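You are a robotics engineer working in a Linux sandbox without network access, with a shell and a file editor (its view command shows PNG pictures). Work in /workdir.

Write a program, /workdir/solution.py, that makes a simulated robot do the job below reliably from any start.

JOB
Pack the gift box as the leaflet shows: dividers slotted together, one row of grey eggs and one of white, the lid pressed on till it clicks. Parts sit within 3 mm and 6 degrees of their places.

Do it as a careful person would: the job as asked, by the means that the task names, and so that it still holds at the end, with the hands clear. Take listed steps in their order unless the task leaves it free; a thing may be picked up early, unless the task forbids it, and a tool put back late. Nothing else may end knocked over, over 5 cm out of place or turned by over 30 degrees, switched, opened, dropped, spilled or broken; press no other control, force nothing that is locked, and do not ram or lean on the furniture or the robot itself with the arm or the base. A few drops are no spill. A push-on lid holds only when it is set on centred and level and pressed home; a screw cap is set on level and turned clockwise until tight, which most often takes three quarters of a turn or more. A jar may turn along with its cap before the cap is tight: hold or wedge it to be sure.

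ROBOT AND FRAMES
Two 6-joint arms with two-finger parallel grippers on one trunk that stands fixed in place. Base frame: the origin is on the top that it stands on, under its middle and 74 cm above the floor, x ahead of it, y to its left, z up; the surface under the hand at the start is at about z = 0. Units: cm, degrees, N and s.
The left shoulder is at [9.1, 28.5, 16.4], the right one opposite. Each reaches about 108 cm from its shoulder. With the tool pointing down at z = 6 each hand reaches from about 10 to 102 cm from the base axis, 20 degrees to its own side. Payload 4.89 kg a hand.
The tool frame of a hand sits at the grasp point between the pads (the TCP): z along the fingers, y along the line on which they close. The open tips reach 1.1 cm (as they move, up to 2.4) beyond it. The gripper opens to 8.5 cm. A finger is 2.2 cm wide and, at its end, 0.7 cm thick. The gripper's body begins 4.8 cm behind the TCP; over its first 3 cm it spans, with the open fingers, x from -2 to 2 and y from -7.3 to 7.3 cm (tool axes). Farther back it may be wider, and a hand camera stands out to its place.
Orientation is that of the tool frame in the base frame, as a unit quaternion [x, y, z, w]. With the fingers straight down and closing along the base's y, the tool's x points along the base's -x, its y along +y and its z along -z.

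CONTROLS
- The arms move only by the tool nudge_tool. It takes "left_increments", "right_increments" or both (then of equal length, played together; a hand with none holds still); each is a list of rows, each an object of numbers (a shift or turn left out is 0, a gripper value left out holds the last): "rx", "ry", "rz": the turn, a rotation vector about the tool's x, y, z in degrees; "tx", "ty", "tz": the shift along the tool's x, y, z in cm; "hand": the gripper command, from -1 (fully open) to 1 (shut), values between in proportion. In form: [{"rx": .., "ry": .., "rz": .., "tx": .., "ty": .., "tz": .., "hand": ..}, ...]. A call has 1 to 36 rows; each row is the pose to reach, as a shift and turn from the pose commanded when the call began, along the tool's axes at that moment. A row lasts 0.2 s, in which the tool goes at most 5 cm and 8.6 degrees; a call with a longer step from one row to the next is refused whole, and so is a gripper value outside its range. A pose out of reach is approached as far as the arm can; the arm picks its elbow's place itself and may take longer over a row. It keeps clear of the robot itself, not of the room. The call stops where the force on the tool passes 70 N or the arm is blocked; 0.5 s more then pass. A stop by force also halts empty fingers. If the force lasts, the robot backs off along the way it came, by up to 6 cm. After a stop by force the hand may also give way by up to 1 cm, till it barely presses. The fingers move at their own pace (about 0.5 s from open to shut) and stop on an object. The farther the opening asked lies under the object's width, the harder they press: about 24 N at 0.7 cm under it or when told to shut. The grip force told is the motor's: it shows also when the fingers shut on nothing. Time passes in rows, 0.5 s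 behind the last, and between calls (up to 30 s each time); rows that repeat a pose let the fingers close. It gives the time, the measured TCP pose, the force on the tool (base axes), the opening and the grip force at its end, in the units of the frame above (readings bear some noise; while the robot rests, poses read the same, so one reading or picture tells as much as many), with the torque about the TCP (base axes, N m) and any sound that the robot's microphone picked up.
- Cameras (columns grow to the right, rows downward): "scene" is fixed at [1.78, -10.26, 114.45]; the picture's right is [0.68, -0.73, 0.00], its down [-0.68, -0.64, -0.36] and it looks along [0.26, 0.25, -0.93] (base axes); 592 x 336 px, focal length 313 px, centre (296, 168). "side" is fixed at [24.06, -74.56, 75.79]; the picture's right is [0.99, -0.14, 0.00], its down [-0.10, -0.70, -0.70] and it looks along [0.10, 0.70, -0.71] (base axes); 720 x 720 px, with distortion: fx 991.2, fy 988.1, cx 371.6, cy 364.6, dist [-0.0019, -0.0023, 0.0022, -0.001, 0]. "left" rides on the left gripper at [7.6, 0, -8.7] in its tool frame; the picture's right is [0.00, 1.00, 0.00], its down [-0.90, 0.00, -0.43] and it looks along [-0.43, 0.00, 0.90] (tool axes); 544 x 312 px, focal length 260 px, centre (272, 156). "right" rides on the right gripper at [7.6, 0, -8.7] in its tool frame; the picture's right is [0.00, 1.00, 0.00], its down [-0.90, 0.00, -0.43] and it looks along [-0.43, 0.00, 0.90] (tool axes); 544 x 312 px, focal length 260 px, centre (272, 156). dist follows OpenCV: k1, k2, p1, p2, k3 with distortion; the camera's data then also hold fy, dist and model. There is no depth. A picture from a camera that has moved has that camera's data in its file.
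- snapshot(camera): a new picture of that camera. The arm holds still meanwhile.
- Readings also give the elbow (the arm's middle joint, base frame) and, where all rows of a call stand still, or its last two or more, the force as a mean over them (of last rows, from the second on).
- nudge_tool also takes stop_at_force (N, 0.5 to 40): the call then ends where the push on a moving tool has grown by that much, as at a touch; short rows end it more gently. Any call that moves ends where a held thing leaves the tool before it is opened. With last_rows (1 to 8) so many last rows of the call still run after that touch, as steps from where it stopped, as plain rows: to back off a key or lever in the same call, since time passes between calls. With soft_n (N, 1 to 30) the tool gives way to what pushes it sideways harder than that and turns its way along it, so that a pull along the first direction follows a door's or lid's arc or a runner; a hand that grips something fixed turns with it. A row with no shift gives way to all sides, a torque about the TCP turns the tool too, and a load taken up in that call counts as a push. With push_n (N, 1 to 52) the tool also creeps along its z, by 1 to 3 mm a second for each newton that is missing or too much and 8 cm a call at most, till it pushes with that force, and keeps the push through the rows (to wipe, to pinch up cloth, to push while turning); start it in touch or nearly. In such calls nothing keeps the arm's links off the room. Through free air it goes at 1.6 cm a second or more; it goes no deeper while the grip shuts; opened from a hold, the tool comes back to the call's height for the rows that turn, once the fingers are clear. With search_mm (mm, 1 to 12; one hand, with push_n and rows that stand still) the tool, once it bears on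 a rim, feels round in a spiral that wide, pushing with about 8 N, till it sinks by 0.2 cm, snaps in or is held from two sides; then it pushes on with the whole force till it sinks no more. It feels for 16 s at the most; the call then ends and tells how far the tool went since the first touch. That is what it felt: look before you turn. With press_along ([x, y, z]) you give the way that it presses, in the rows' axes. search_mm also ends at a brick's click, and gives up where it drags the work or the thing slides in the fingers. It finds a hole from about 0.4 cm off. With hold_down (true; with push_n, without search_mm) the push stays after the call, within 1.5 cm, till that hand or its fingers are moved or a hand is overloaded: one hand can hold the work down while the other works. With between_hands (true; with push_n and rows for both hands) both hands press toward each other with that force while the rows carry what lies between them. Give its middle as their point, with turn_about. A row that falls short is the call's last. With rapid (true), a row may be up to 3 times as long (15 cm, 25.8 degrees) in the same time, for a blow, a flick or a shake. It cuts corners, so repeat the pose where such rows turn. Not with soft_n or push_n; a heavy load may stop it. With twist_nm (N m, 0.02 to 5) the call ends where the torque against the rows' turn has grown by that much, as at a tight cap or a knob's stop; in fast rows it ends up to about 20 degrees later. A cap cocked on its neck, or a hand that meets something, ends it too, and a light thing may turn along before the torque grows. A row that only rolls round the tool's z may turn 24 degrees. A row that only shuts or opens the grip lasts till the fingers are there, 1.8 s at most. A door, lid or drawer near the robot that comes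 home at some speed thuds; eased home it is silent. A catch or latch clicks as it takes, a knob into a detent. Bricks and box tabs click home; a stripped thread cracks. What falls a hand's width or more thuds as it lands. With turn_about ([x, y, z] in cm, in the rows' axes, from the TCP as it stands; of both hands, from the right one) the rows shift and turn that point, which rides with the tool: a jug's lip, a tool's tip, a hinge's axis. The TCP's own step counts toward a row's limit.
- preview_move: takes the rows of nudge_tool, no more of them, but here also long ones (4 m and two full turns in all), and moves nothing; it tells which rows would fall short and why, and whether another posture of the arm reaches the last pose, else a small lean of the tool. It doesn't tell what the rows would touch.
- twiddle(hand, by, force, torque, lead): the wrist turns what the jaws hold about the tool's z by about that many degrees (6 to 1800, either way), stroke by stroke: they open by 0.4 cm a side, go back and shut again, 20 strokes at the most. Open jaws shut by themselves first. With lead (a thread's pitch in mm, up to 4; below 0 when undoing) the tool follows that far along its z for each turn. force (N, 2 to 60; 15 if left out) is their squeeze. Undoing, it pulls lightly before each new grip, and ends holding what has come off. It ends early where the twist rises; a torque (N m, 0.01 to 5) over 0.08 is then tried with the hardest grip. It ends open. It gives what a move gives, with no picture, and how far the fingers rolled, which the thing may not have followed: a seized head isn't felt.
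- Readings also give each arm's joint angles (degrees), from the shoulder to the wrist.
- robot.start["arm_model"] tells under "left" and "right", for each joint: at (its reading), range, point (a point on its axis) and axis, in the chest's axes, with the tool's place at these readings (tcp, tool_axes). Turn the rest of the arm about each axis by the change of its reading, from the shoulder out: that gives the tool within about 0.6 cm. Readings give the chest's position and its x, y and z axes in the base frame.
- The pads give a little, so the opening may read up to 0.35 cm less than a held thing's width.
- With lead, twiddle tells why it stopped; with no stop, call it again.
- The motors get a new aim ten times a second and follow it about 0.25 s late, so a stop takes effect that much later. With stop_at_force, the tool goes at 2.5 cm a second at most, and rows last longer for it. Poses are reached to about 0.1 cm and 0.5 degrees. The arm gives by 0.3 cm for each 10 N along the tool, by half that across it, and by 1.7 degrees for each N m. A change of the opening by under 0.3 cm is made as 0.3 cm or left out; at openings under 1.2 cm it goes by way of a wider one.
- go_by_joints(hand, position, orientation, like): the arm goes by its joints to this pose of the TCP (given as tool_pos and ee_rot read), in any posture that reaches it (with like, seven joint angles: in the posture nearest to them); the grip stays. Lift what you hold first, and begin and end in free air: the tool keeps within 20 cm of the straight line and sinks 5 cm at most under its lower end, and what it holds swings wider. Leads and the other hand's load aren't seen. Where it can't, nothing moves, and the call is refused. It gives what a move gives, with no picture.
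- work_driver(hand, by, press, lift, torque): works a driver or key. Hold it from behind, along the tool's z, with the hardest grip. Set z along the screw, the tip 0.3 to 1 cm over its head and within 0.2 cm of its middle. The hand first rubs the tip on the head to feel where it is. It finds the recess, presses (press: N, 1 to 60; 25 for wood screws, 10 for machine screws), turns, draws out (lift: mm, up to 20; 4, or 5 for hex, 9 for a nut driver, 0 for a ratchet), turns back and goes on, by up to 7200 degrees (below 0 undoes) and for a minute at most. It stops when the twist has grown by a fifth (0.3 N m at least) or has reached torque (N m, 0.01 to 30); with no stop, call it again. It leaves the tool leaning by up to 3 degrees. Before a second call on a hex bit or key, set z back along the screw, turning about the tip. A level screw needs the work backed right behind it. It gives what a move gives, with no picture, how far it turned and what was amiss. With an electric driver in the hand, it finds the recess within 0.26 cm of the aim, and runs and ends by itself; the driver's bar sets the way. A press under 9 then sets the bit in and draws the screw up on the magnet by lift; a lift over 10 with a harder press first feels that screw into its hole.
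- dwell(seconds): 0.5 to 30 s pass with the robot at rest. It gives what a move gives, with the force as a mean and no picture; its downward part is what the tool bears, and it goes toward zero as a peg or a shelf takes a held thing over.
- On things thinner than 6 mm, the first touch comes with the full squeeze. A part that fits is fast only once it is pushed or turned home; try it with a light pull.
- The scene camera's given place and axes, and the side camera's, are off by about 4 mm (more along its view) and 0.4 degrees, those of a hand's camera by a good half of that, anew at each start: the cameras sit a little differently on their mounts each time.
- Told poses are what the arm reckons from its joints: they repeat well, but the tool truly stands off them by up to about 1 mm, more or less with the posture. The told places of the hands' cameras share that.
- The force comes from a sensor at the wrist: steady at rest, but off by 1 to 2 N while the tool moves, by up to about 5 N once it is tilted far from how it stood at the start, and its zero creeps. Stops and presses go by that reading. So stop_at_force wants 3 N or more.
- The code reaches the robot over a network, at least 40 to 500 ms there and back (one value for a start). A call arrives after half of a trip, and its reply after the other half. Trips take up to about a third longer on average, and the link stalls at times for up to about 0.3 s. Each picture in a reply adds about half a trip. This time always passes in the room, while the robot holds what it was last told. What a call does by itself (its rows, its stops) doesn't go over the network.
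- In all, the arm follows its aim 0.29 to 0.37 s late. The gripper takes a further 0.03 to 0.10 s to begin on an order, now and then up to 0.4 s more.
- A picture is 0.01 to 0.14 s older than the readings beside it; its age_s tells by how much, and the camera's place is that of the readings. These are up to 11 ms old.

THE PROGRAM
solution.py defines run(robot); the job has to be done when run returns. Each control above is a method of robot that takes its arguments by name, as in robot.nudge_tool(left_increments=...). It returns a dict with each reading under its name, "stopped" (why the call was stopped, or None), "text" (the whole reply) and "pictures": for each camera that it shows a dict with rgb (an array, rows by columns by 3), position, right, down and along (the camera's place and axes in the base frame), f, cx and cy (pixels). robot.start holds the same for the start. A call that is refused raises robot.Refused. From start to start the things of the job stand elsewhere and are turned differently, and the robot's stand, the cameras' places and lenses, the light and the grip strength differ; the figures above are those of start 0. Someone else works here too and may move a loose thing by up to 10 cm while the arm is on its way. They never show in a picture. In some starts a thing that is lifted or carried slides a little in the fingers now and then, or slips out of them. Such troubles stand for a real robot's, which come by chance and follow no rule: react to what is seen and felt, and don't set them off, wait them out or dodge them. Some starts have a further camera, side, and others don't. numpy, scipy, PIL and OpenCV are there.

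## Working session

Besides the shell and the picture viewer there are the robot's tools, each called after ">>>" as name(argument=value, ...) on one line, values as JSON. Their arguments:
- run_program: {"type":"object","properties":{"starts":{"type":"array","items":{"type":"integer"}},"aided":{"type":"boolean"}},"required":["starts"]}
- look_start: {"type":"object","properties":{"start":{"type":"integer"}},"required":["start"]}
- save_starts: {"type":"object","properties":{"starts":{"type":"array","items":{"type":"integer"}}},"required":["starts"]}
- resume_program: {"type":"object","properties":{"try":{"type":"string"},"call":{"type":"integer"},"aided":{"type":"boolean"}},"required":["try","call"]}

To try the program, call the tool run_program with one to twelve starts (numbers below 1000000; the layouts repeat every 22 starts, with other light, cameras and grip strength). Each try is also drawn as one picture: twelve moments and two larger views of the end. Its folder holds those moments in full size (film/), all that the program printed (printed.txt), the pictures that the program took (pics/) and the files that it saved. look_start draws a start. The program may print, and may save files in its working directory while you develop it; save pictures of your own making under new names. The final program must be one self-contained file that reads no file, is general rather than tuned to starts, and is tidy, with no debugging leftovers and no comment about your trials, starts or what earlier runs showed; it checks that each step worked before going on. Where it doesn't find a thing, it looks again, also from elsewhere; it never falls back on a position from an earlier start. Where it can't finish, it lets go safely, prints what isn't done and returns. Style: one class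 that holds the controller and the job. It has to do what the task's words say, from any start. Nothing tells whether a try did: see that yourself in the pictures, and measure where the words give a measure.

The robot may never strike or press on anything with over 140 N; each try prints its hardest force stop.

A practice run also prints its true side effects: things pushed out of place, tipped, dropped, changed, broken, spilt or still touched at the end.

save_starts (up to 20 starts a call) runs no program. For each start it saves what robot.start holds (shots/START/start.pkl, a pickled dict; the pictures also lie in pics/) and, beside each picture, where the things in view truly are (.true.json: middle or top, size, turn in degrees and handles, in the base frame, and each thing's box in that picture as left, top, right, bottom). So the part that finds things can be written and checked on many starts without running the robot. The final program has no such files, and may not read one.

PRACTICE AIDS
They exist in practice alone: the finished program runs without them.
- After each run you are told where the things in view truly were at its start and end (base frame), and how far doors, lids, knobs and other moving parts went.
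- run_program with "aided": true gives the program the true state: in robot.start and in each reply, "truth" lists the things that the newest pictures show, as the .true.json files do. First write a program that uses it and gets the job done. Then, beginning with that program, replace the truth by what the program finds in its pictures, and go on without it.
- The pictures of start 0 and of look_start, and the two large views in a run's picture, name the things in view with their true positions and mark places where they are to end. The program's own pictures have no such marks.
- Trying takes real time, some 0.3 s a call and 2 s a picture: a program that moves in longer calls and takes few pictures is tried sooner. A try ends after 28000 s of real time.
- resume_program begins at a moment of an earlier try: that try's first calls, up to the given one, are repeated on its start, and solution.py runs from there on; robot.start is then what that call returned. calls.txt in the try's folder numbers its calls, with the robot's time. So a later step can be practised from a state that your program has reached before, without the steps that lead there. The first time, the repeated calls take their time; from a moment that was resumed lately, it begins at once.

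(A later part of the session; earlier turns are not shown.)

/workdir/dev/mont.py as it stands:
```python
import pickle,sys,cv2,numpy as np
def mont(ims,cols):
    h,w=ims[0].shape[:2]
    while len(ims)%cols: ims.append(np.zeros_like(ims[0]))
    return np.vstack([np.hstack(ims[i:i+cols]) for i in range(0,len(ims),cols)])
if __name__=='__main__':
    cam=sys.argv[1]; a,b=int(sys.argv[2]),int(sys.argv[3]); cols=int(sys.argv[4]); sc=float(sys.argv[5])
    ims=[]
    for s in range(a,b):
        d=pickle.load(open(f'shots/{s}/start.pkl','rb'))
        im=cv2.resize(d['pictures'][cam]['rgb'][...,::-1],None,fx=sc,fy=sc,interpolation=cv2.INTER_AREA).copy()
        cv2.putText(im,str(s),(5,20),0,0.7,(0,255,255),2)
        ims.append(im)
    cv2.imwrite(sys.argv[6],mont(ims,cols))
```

View /workdir/dev/m1.png

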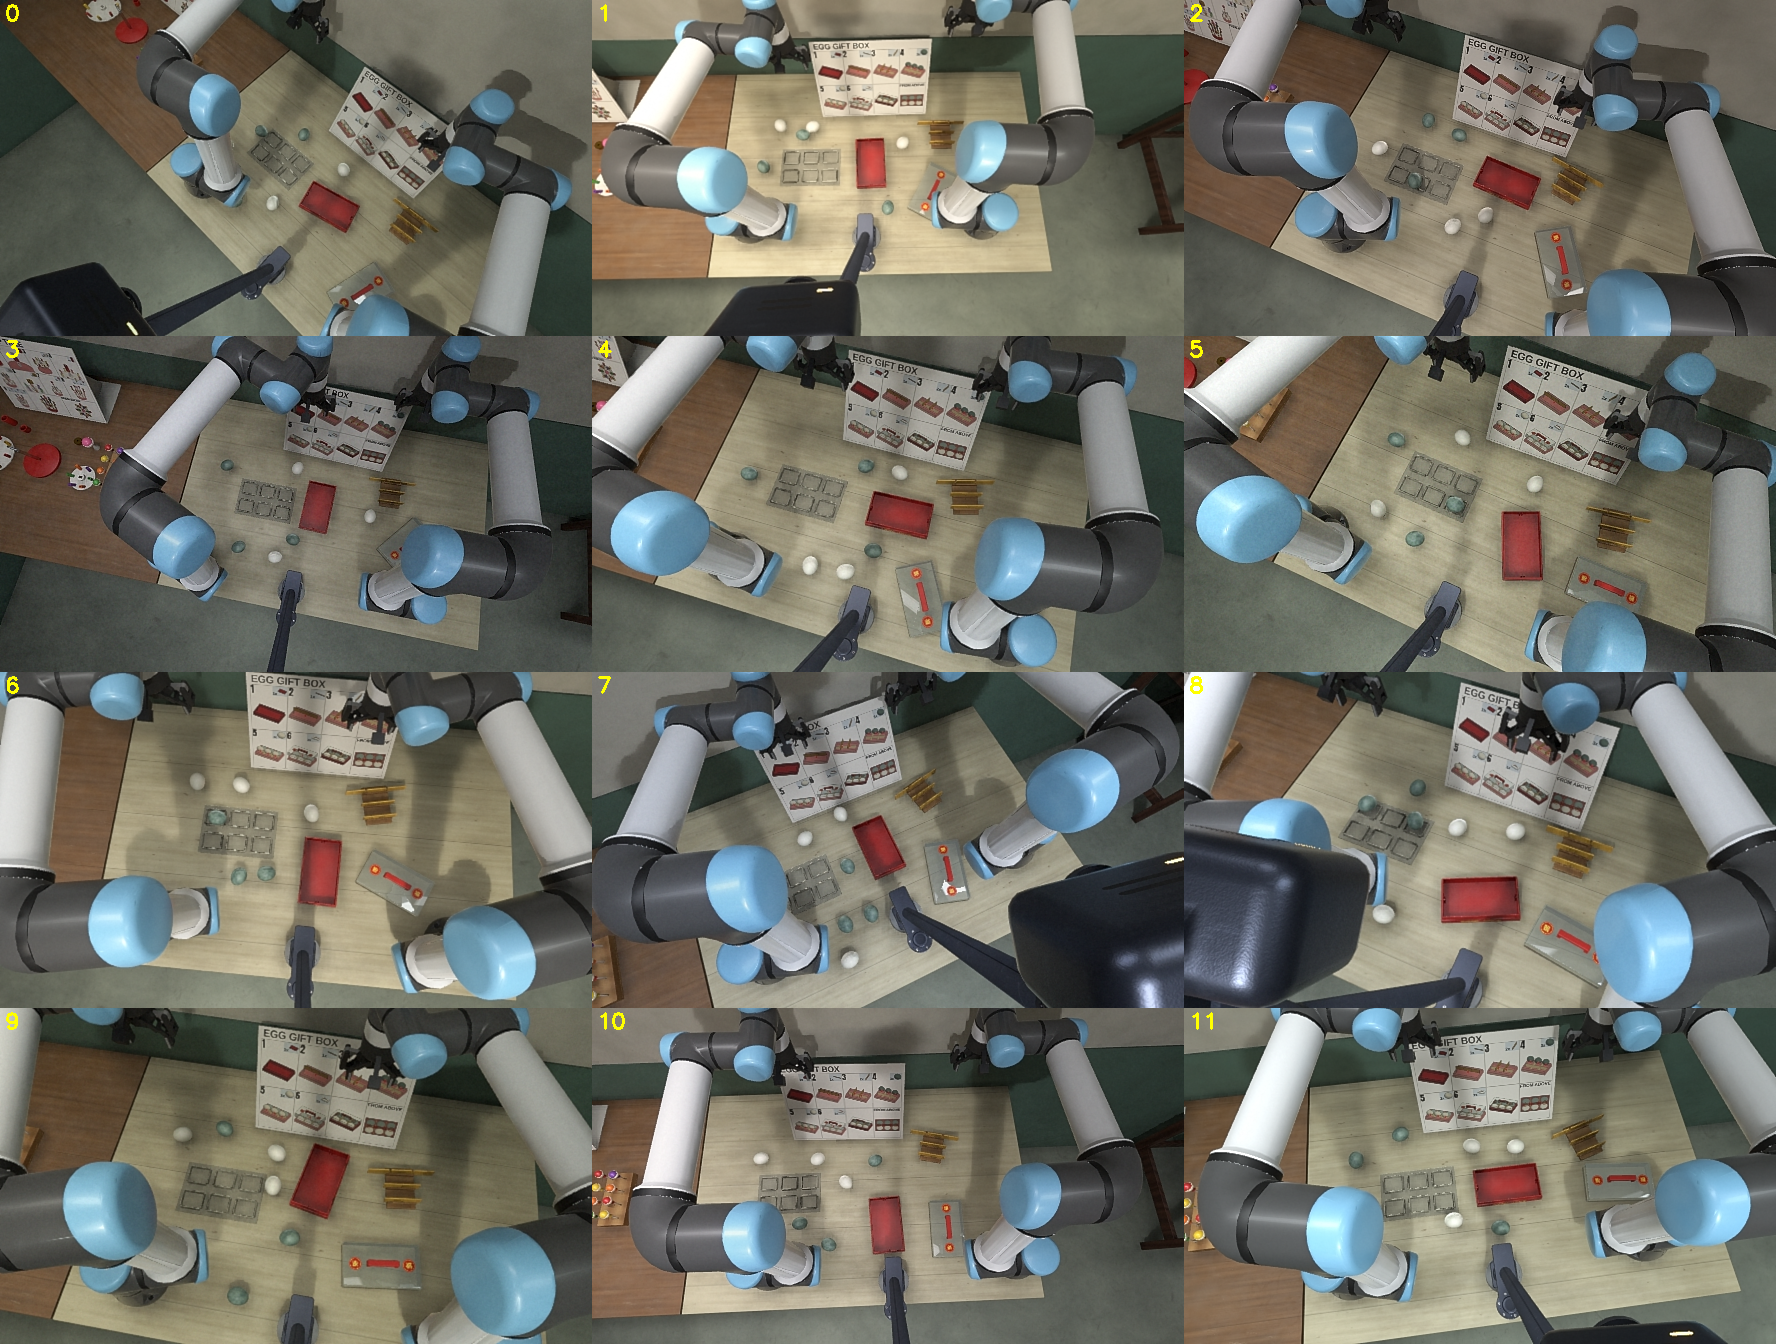

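View /workdir/dev/m2.png

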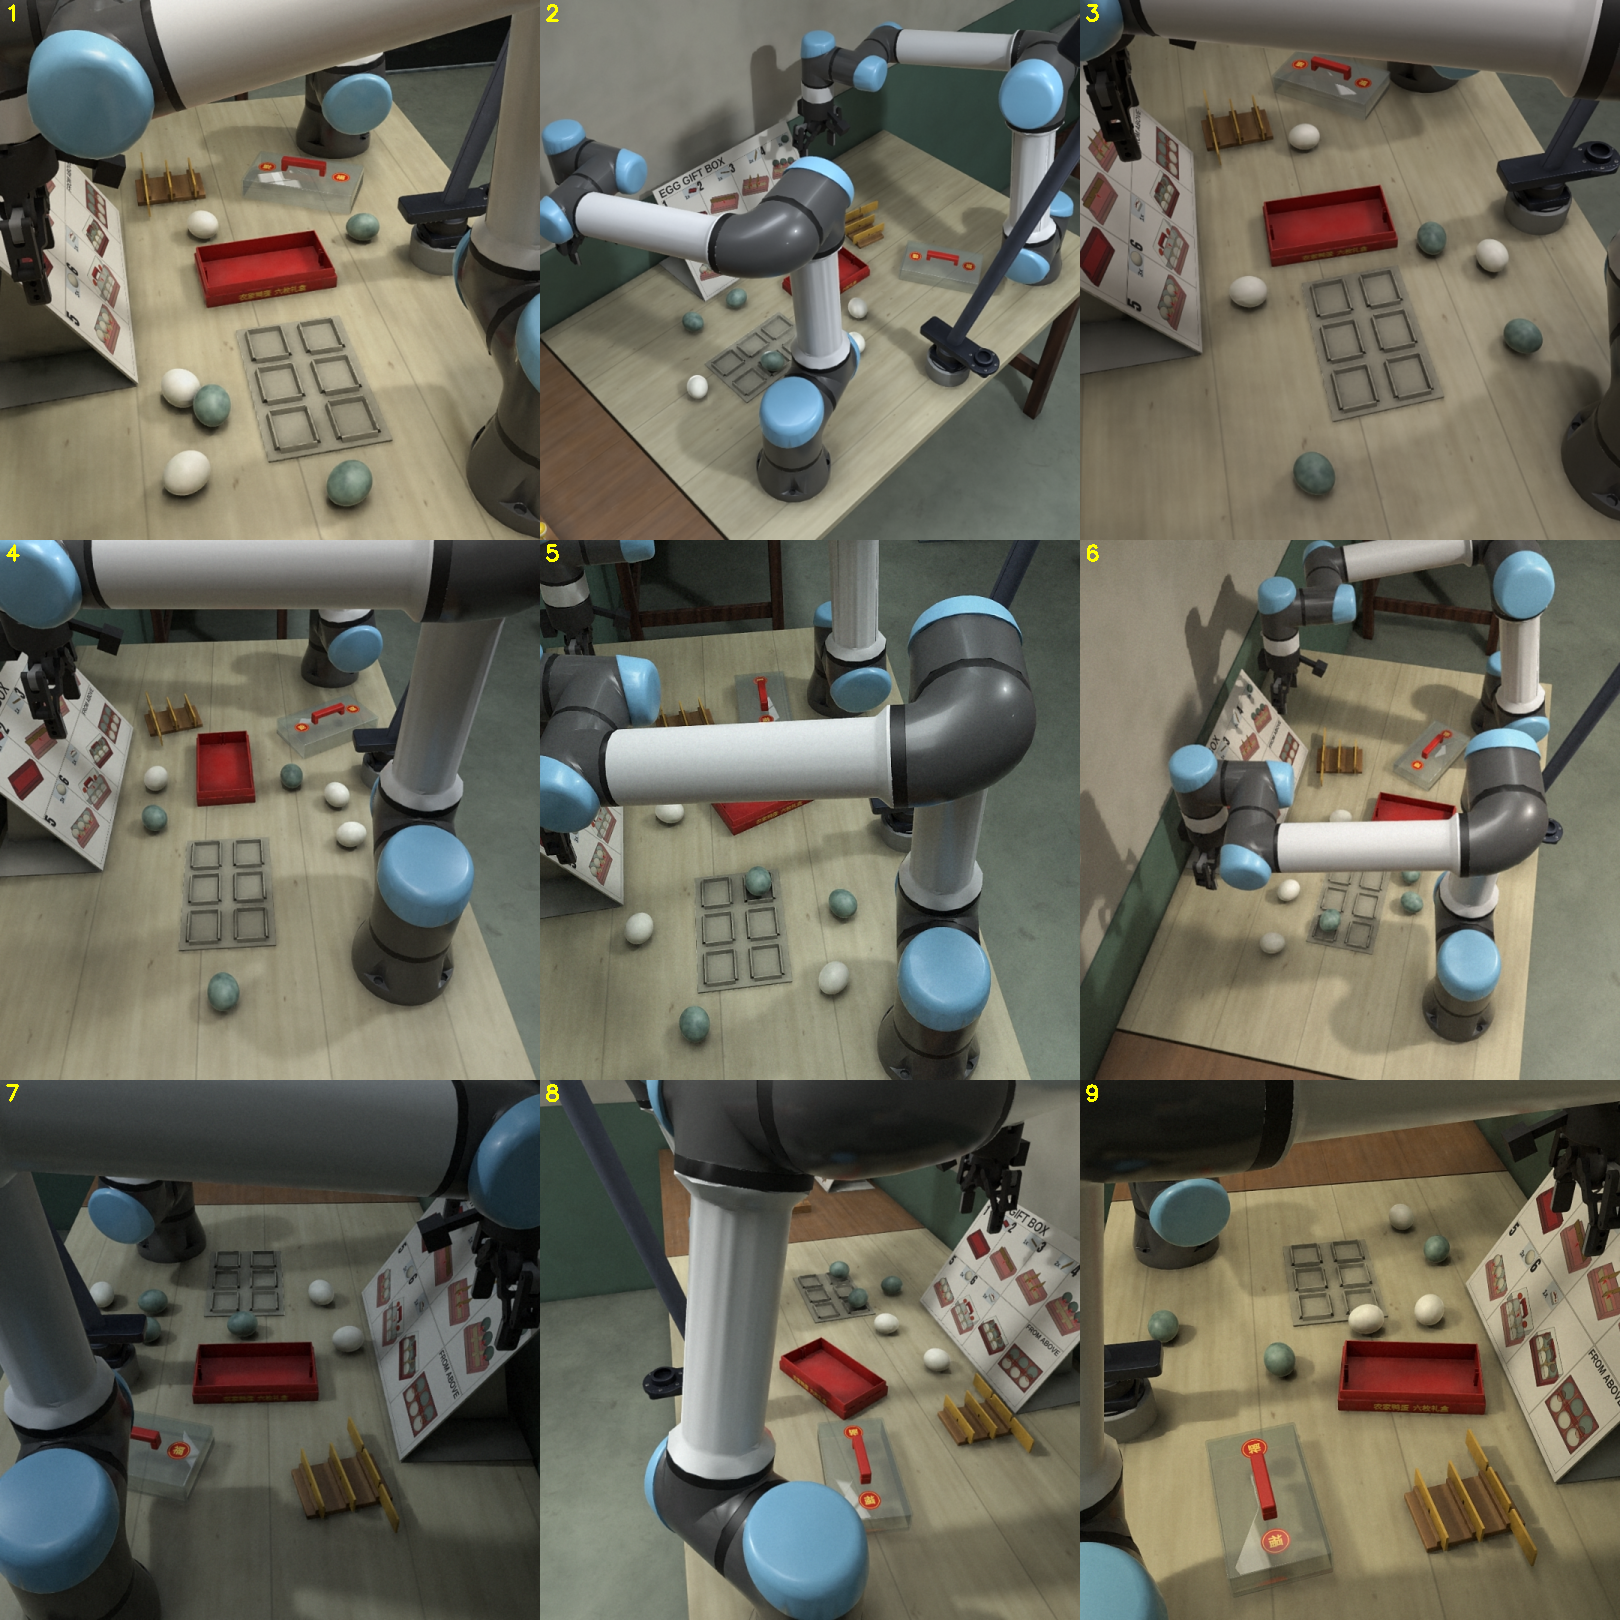

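```bash
cd /workdir; cat > solution.py <<'E'
import numpy as np, pickle, cv2
from scipy.spatial.transform import Rotation as Rot

def down(yaw):
    return Rot.from_euler('z', yaw, degrees=True) * Rot.from_quat([0, 1, 0, 0])

class J:
    def __init__(s, robot):
        s.r = robot; s.last = robot.start
        s.pose = {h: (np.array(robot.start[h+'_tool_pos']), Rot.from_quat(robot.start[h+'_ee_rot'])) for h in ('left','right')}
        s.n = 0
    def move(s, h, p, R, **kw):
        p0, R0 = s.pose[h]
        p = np.array(p, float)
        d = R0.inv().apply(p - p0); w = (R0.inv()*R).as_rotvec(degrees=True)
        n = max(1, int(np.ceil(max(np.linalg.norm(d)/4.5, np.linalg.norm(w)/8))))
        rows = [dict(zip(('tx','ty','tz','rx','ry','rz'), map(float, np.r_[d, w]*(i+1)/n))) for i in range(n)]
        s.last = s.r.nudge_tool(**{h+'_increments': rows}, **kw)
        s.pose[h] = (p, R)
        print(h, np.round(p,1), s.last[h+'_tool_pos'], s.last['stopped'], list(s.last['pictures']), s.last['time'])
    def snap(s, h, name):
        r = s.r.snapshot(camera=h)
        pickle.dump(r['pictures'][h], open(name+'.pkl','wb'))
        cv2.imwrite(name+'.png', r['pictures'][h]['rgb'][...,::-1])
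        return r

def run(robot):
    j = J(robot)
    print(dir(robot))
    T = {}
    for t in robot.start['truth']: print(t)
    R = Rot.from_euler('y', -25, degrees=True) * down(0)
    j.move('right', [48,-15,28], down(0))
    print(j.last['text'])
    for k,(y,x,z) in enumerate([(-11,56,20),(11,56,20),(11,51,12),(-11,51,12)]):
        j.move('right', [x,y,z], R)
        r = j.snap('right', f'leaf{k}')
    print(r['text'])
    j.move('right', [48,-15,20], down(0))
    j.move('right', [45,-25,12], down(0)); j.snap('right','div0')
    j.move('right', [43,-25,7], Rot.from_euler('y', -30, degrees=True) * down(0)); j.snap('right','div1')
    j.move('right', [43,-25,15], down(0))
    j.move('right', [33,0,15], down(13)); j.snap('right','box0')
    j.move('right', [30,0,8], down(13)); j.snap('right','box1')
    j.move('right', [29,5,8], down(103)); j.snap('right','box2')
    j.move('right', [29,0,15], down(13))
    j.move('right', [22,-18,16], down(0)); j.snap('right','lid0')
    print(j.last['text'])
E
```

```text
(no output)
```

>>> run_program(starts=[0], aided=true)

```text
start 0: the program ran to its end; ended at 32 s after 24 calls; force stops 0; side effects: none; picture: runs/003_start0/film.png
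truly, at the start (base frame, cm): gift box middle [30.4, 0.1, 1.7], turned 103.0 degrees; long divider middle [48.9, -25.0, 2.4], turned -87.0 degrees; short divider middle [40.5, -25.4, 2.4], turned -87.0 degrees; short divider middle [44.7, -25.2, 2.4], turned -87.0 degrees; grey duck egg middle [34.9, 40.1, 2.3], turned -92.0 degrees; grey duck egg middle [45.5, 26.6, 2.3], turned 21.0 degrees; grey duck egg middle [7.9, 26.6, 2.3], turned 161.0 degrees; white duck egg middle [21.4, 45.3, 2.3], turned -128.0 degrees; white duck egg middle [16.9, 16.0, 2.3], turned 25.0 degrees; white duck egg middle [44.7, 5.4, 2.3], turned 56.0 degrees; clear lid middle [15.2, -26.8, 3.1], turned 163.0 degrees; leaflet middle [64.1, 0.0, 13.3], turned -90.0 degrees; divider stand middle [44.7, -25.2, 1.0], turned -87.0 degrees
truly, at the end (base frame, cm): gift box middle [30.4, 0.1, 1.7], turned 103.0 degrees; long divider middle [48.9, -25.0, 2.4], turned -87.0 degrees; short divider middle [40.5, -25.4, 2.4], turned -87.0 degrees; short divider middle [44.7, -25.2, 2.4], turned -87.0 degrees; grey duck egg middle [34.9, 40.1, 2.3], turned -92.0 degrees; grey duck egg middle [45.5, 26.6, 2.3], turned 21.0 degrees; grey duck egg middle [7.9, 26.6, 2.3], turned 161.0 degrees; white duck egg middle [21.4, 45.3, 2.3], turned -128.0 degrees; white duck egg middle [16.9, 16.0, 2.3], turned 25.0 degrees; white duck egg middle [44.7, 5.4, 2.3], turned 56.0 degrees; clear lid middle [15.2, -26.8, 3.1], turned 163.0 degrees; divider stand middle [44.7, -25.2, 1.0], turned -87.0 degrees
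t', 'centre': [64.1, 0.0, 13.3], 'size': [42.0, 19.3, 26.5], 'yaw': -90.0, 'tilt': 0, 'foot_top_z': [0.0, 26.5]}
{'name': 'divider stand', 'centre': [44.7, -25.2, 1.0], 'size': [8.0, 12.0, 1.9], 'yaw': -87.0, 'tilt': 0, 'foot_top_z': [0.0, 1.9]}
right [ 48. -15.  28.] [48.04, -14.99, 28.06] None [] 1.2
time: 1.2
left_tool_pos: [62.91, 41.28, 32.59]
left_ee_rot: [0.0, 1.0, 0.0, 0.0]
left_force: [-0.2, -0.1, 0.0]
left_torque: [0.02, -0.03, 0.0]
left_opening: 8.53
left_grasp_force: 0.0
left_joint angles: [-12.9, 8.3, 0.0, 84.1, 92.4, 90.0, -12.9]
left_elbow: [12.21, 42.71, 58.51]
right_tool_pos: [48.04, -14.99, 28.06]
right_ee_rot: [0.0, 1.0, 0.0, 0.001]
right_force: [0.0, 0.3, -0.2]
right_torque: [-0.04, 0.02, 0.0]
right_opening: 8.53
right_grasp_force: 0.1
right_joint angles: [17.2, -0.7, 0.0, 100.5, 99.9, 90.1, 17.2]
right_elbow: [5.3, -41.51, 58.88]
right joints allow a turn about the tool's z of: [150.0, -190.0]
chest position: [0.01, 0.01, 16.38]
chest axes: [[1.0, 0.0, 0.0], [0.0, 1.0, 0.0], [0.0, 0.0, 1.0]]
right [ 56. -11.  20.] [55.9, -11.05, 20.05] None [] 3.0
right [56. 11. 20.] [56.02, 11.03, 19.97] None [] 5.3
right [51. 11. 12.] [51.03, 11.0, 11.96] None [] 7.2
right [ 51. -11.  12.] [51.01, -11.05, 12.0] None [] 9.5
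taken
right [ 48. -15.  20.] [48.01, -14.97, 20.04] None [] 11.7
right [ 45. -25.  12.] [44.97, -25.03, 12.06] None [] 13.3
right [ 43. -25.   7.] [42.99, -25.02, 7.05] None [] 15.5
right [ 43. -25.  15.] [42.95, -25.0, 15.04] None [] 17.8
right [33.  0. 15.] [32.97, 0.01, 15.02] None [] 19.9
right [30.  0.  8.] [29.97, -0.01, 8.03] None [] 21.6
right [29.  5.  8.] [29.05, 4.98, 8.01] None [] 25.4
right [29.  0. 15.] [28.97, -0.04, 15.0] None [] 29.1
right [ 22. -18.  16.] [21.98, -17.95, 15.94] None [] 31.1
time: 31.1
left_tool_pos: [62.91, 41.26, 32.59]
left_ee_rot: [0.0, 1.0, 0.0, 0.0]
left_force: [0.0, -0.6, 0.6]
left_torque: [0.07, -0.01, 0.01]
left_opening: 8.53
left_grasp_force: 0.0
left_joint angles: [-12.9, 8.3, 0.0, 84.1, 92.4, 90.0, -12.9]
left_elbow: [12.2, 42.71, 58.52]
right_tool_pos: [21.98, -17.95, 15.94]
right_ee_rot: [0.0, 1.0, 0.0, 0.001]
right_force: [0.1, 0.2, -0.2]
right_torque: [-0.01, 0.04, -0.02]
right_opening: 8.53
right_grasp_force: 0.0
right_joint angles: [28.8, -30.3, 0.0, 139.6, 109.4, 90.1, 28.8]
right_elbow: [-13.09, -51.71, 53.1]
right joints allow a turn about the tool's z of: [140.0, -200.0]
chest position: [0.01, 0.01, 16.38]
chest axes: [[1.0, -0.0001, 0.0], [0.0001, 1.0, 0.0], [0.0, 0.0, 1.0]]
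```

```bash
cd /workdir; ls -R runs/003_start0 | head -80; cat runs/003_start0/calls.txt | head -30; head -c 1500 runs/003_start0/printed.txt; ls
```

```text
runs/003_start0:
box0.pkl
box0.png
box1.pkl
box1.png
box2.pkl
box2.png
calls.txt
div0.pkl
div0.png
div1.pkl
div1.png
film
film.png
leaf0.pkl
leaf0.png
leaf1.pkl
leaf1.png
leaf2.pkl
leaf2.png
leaf3.pkl
leaf3.png
lid0.pkl
lid0.png
pics
printed.txt
solution.py

runs/003_start0/film:
00_0s.png
01_5s.png
02_5s.png
03_12s.png
04_12s.png
05_18s.png
06_18s.png
07_25s.png
08_25s.png
09_31s.png
10_31s.png
11_32s.png

runs/003_start0/pics:
000_left.json
000_left.png
000_right.json
000_right.png
000_scene.json
000_scene.png
000_side.json
000_side.png
003_right.json
003_right.png
006_right.json
006_right.png
008_right.json
008_right.png
010_right.json
010_right.png
014_right.json
014_right.png
016_right.json
016_right.png
020_right.json
020_right.png
022_right.json
022_right.png
025_right.json
025_right.png
029_right.json
029_right.png
1 1.2 s nudge_tool
2 3.0 s nudge_tool
3 3.2 s snapshot
4 5.3 s nudge_tool
5 5.5 s snapshot
6 7.2 s nudge_tool
7 7.5 s snapshot
8 9.5 s nudge_tool
9 9.8 s snapshot
10 11.7 s nudge_tool
11 13.3 s nudge_tool
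12 13.6 s snapshot
13 15.5 s nudge_tool
14 15.8 s snapshot
15 17.8 s nudge_tool
16 19.9 s nudge_tool
17 20.1 s snapshot
18 21.6 s nudge_tool
19 21.9 s snapshot
20 25.4 s nudge_tool
21 25.7 s snapshot
22 29.1 s nudge_tool
23 31.1 s nudge_tool
24 31.3 s snapshot
['Refused', '__class__', '__delattr__', '__dict__', '__dir__', '__doc__', '__eq__', '__firstlineno__', '__format__', '__ge__', '__getattr__', '__getattribute__', '__getstate__', '__gt__', '__hash__', '__init__', '__init_subclass__', '__le__', '__lt__', '__module__', '__ne__', '__new__', '__reduce__', '__reduce_ex__', '__repr__', '__setattr__', '__sizeof__', '__static_attributes__', '__str__', '__subclasshook__', '__weakref__', '_answer', '_n', 'start']
{'name': 'gift box', 'centre': [30.4, 0.1, 1.7], 'size': [19.8, 11.3, 3.4], 'yaw': 103.0, 'tilt': 0, 'foot_top_z': [0.0, 3.4]}
{'name': 'long divider', 'centre': [48.9, -25.0, 2.4], 'size': [18.5, 0.3, 2.8], 'yaw': -87.0, 'tilt': 0, 'foot_top_z': [1.0, 3.8]}
{'name': 'short divider', 'centre': [40.5, -25.4, 2.4], 'size': [10.0, 0.3, 2.8], 'yaw': -87.0, 'tilt': 0, 'foot_top_z': [1.0, 3.8]}
{'name': 'short divider', 'centre': [44.7, -25.2, 2.4], 'size': [10.0, 0.3, 2.8], 'yaw': -87.0, 'tilt': 0, 'foot_top_z': [1.0, 3.8]}
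{'name': 'grey duck egg', 'centre': [34.9, 40.1, 2.3], 'size': [5.5, 4.5, 4.5], 'yaw': -92.0, 'tilt': 0, 'foot_top_z': [0.0, 4.5]}
{'name': 'grey duck egg', 'centre': [45.5, 26.6, 2.3], 'size': [5.5, 4.5, 4.5], 'yaw': 21.0, 'tilt': 0, 'foot_top_z': [0.0, 4.5]}
{'name': 'grey duck egg', 'centre': [7.9, 26.6, 2.3], 'size': [5.5, 4.5, 4.5], 'yaw': 161.0, 'tilt': 0, 'foot_top_z': [0.0, 4.5]}
{'name': 'white duck egg', 'centre': [21.4, 45.3, 2.3], 'size': [5.5, 4.5, 4.5], 'yaw': -128.0, 'tilt': 0, 'foot_top_z': [0.0, dev
pics
runs
shots
solution.py
start0
```

```bash
cd /workdir; cat > dev/up.py <<'E'
import sys,cv2,numpy as np
sys.path.insert(0,'/workdir/dev')
from mont import mont
out=sys.argv[1]; cols=int(sys.argv[2]); sc=float(sys.argv[3]); rot=int(sys.argv[4])
ims=[]
for f in sys.argv[5:]:
    im=cv2.imread(f)
    if rot: im=im[::-1,::-1]
    im=cv2.resize(im,None,fx=sc,fy=sc,interpolation=cv2.INTER_CUBIC if sc>1 else cv2.INTER_AREA).copy()
    cv2.putText(im,f.split('/')[-1][:-4],(5,16),0,0.5,(0,255,255),1)
    ims.append(im)
h=max(i.shape[0] for i in ims); w=max(i.shape[1] for i in ims)
ims=[cv2.copyMakeBorder(i,0,h-i.shape[0],0,w-i.shape[1],0) for i in ims]
cv2.imwrite(out,mont(ims,cols))
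E
cd runs/003_start0; python3 ../../dev/up.py ../../dev/m1.png 2 1.8 1 leaf1.png leaf0.png leaf2.png leaf3.png;  python3 ../../dev/up.py ../../dev/m2.png 2 1.8 1 div0.png div1.png box0.png box1.png box2.png lid0.png
```

```text
(no output)
```

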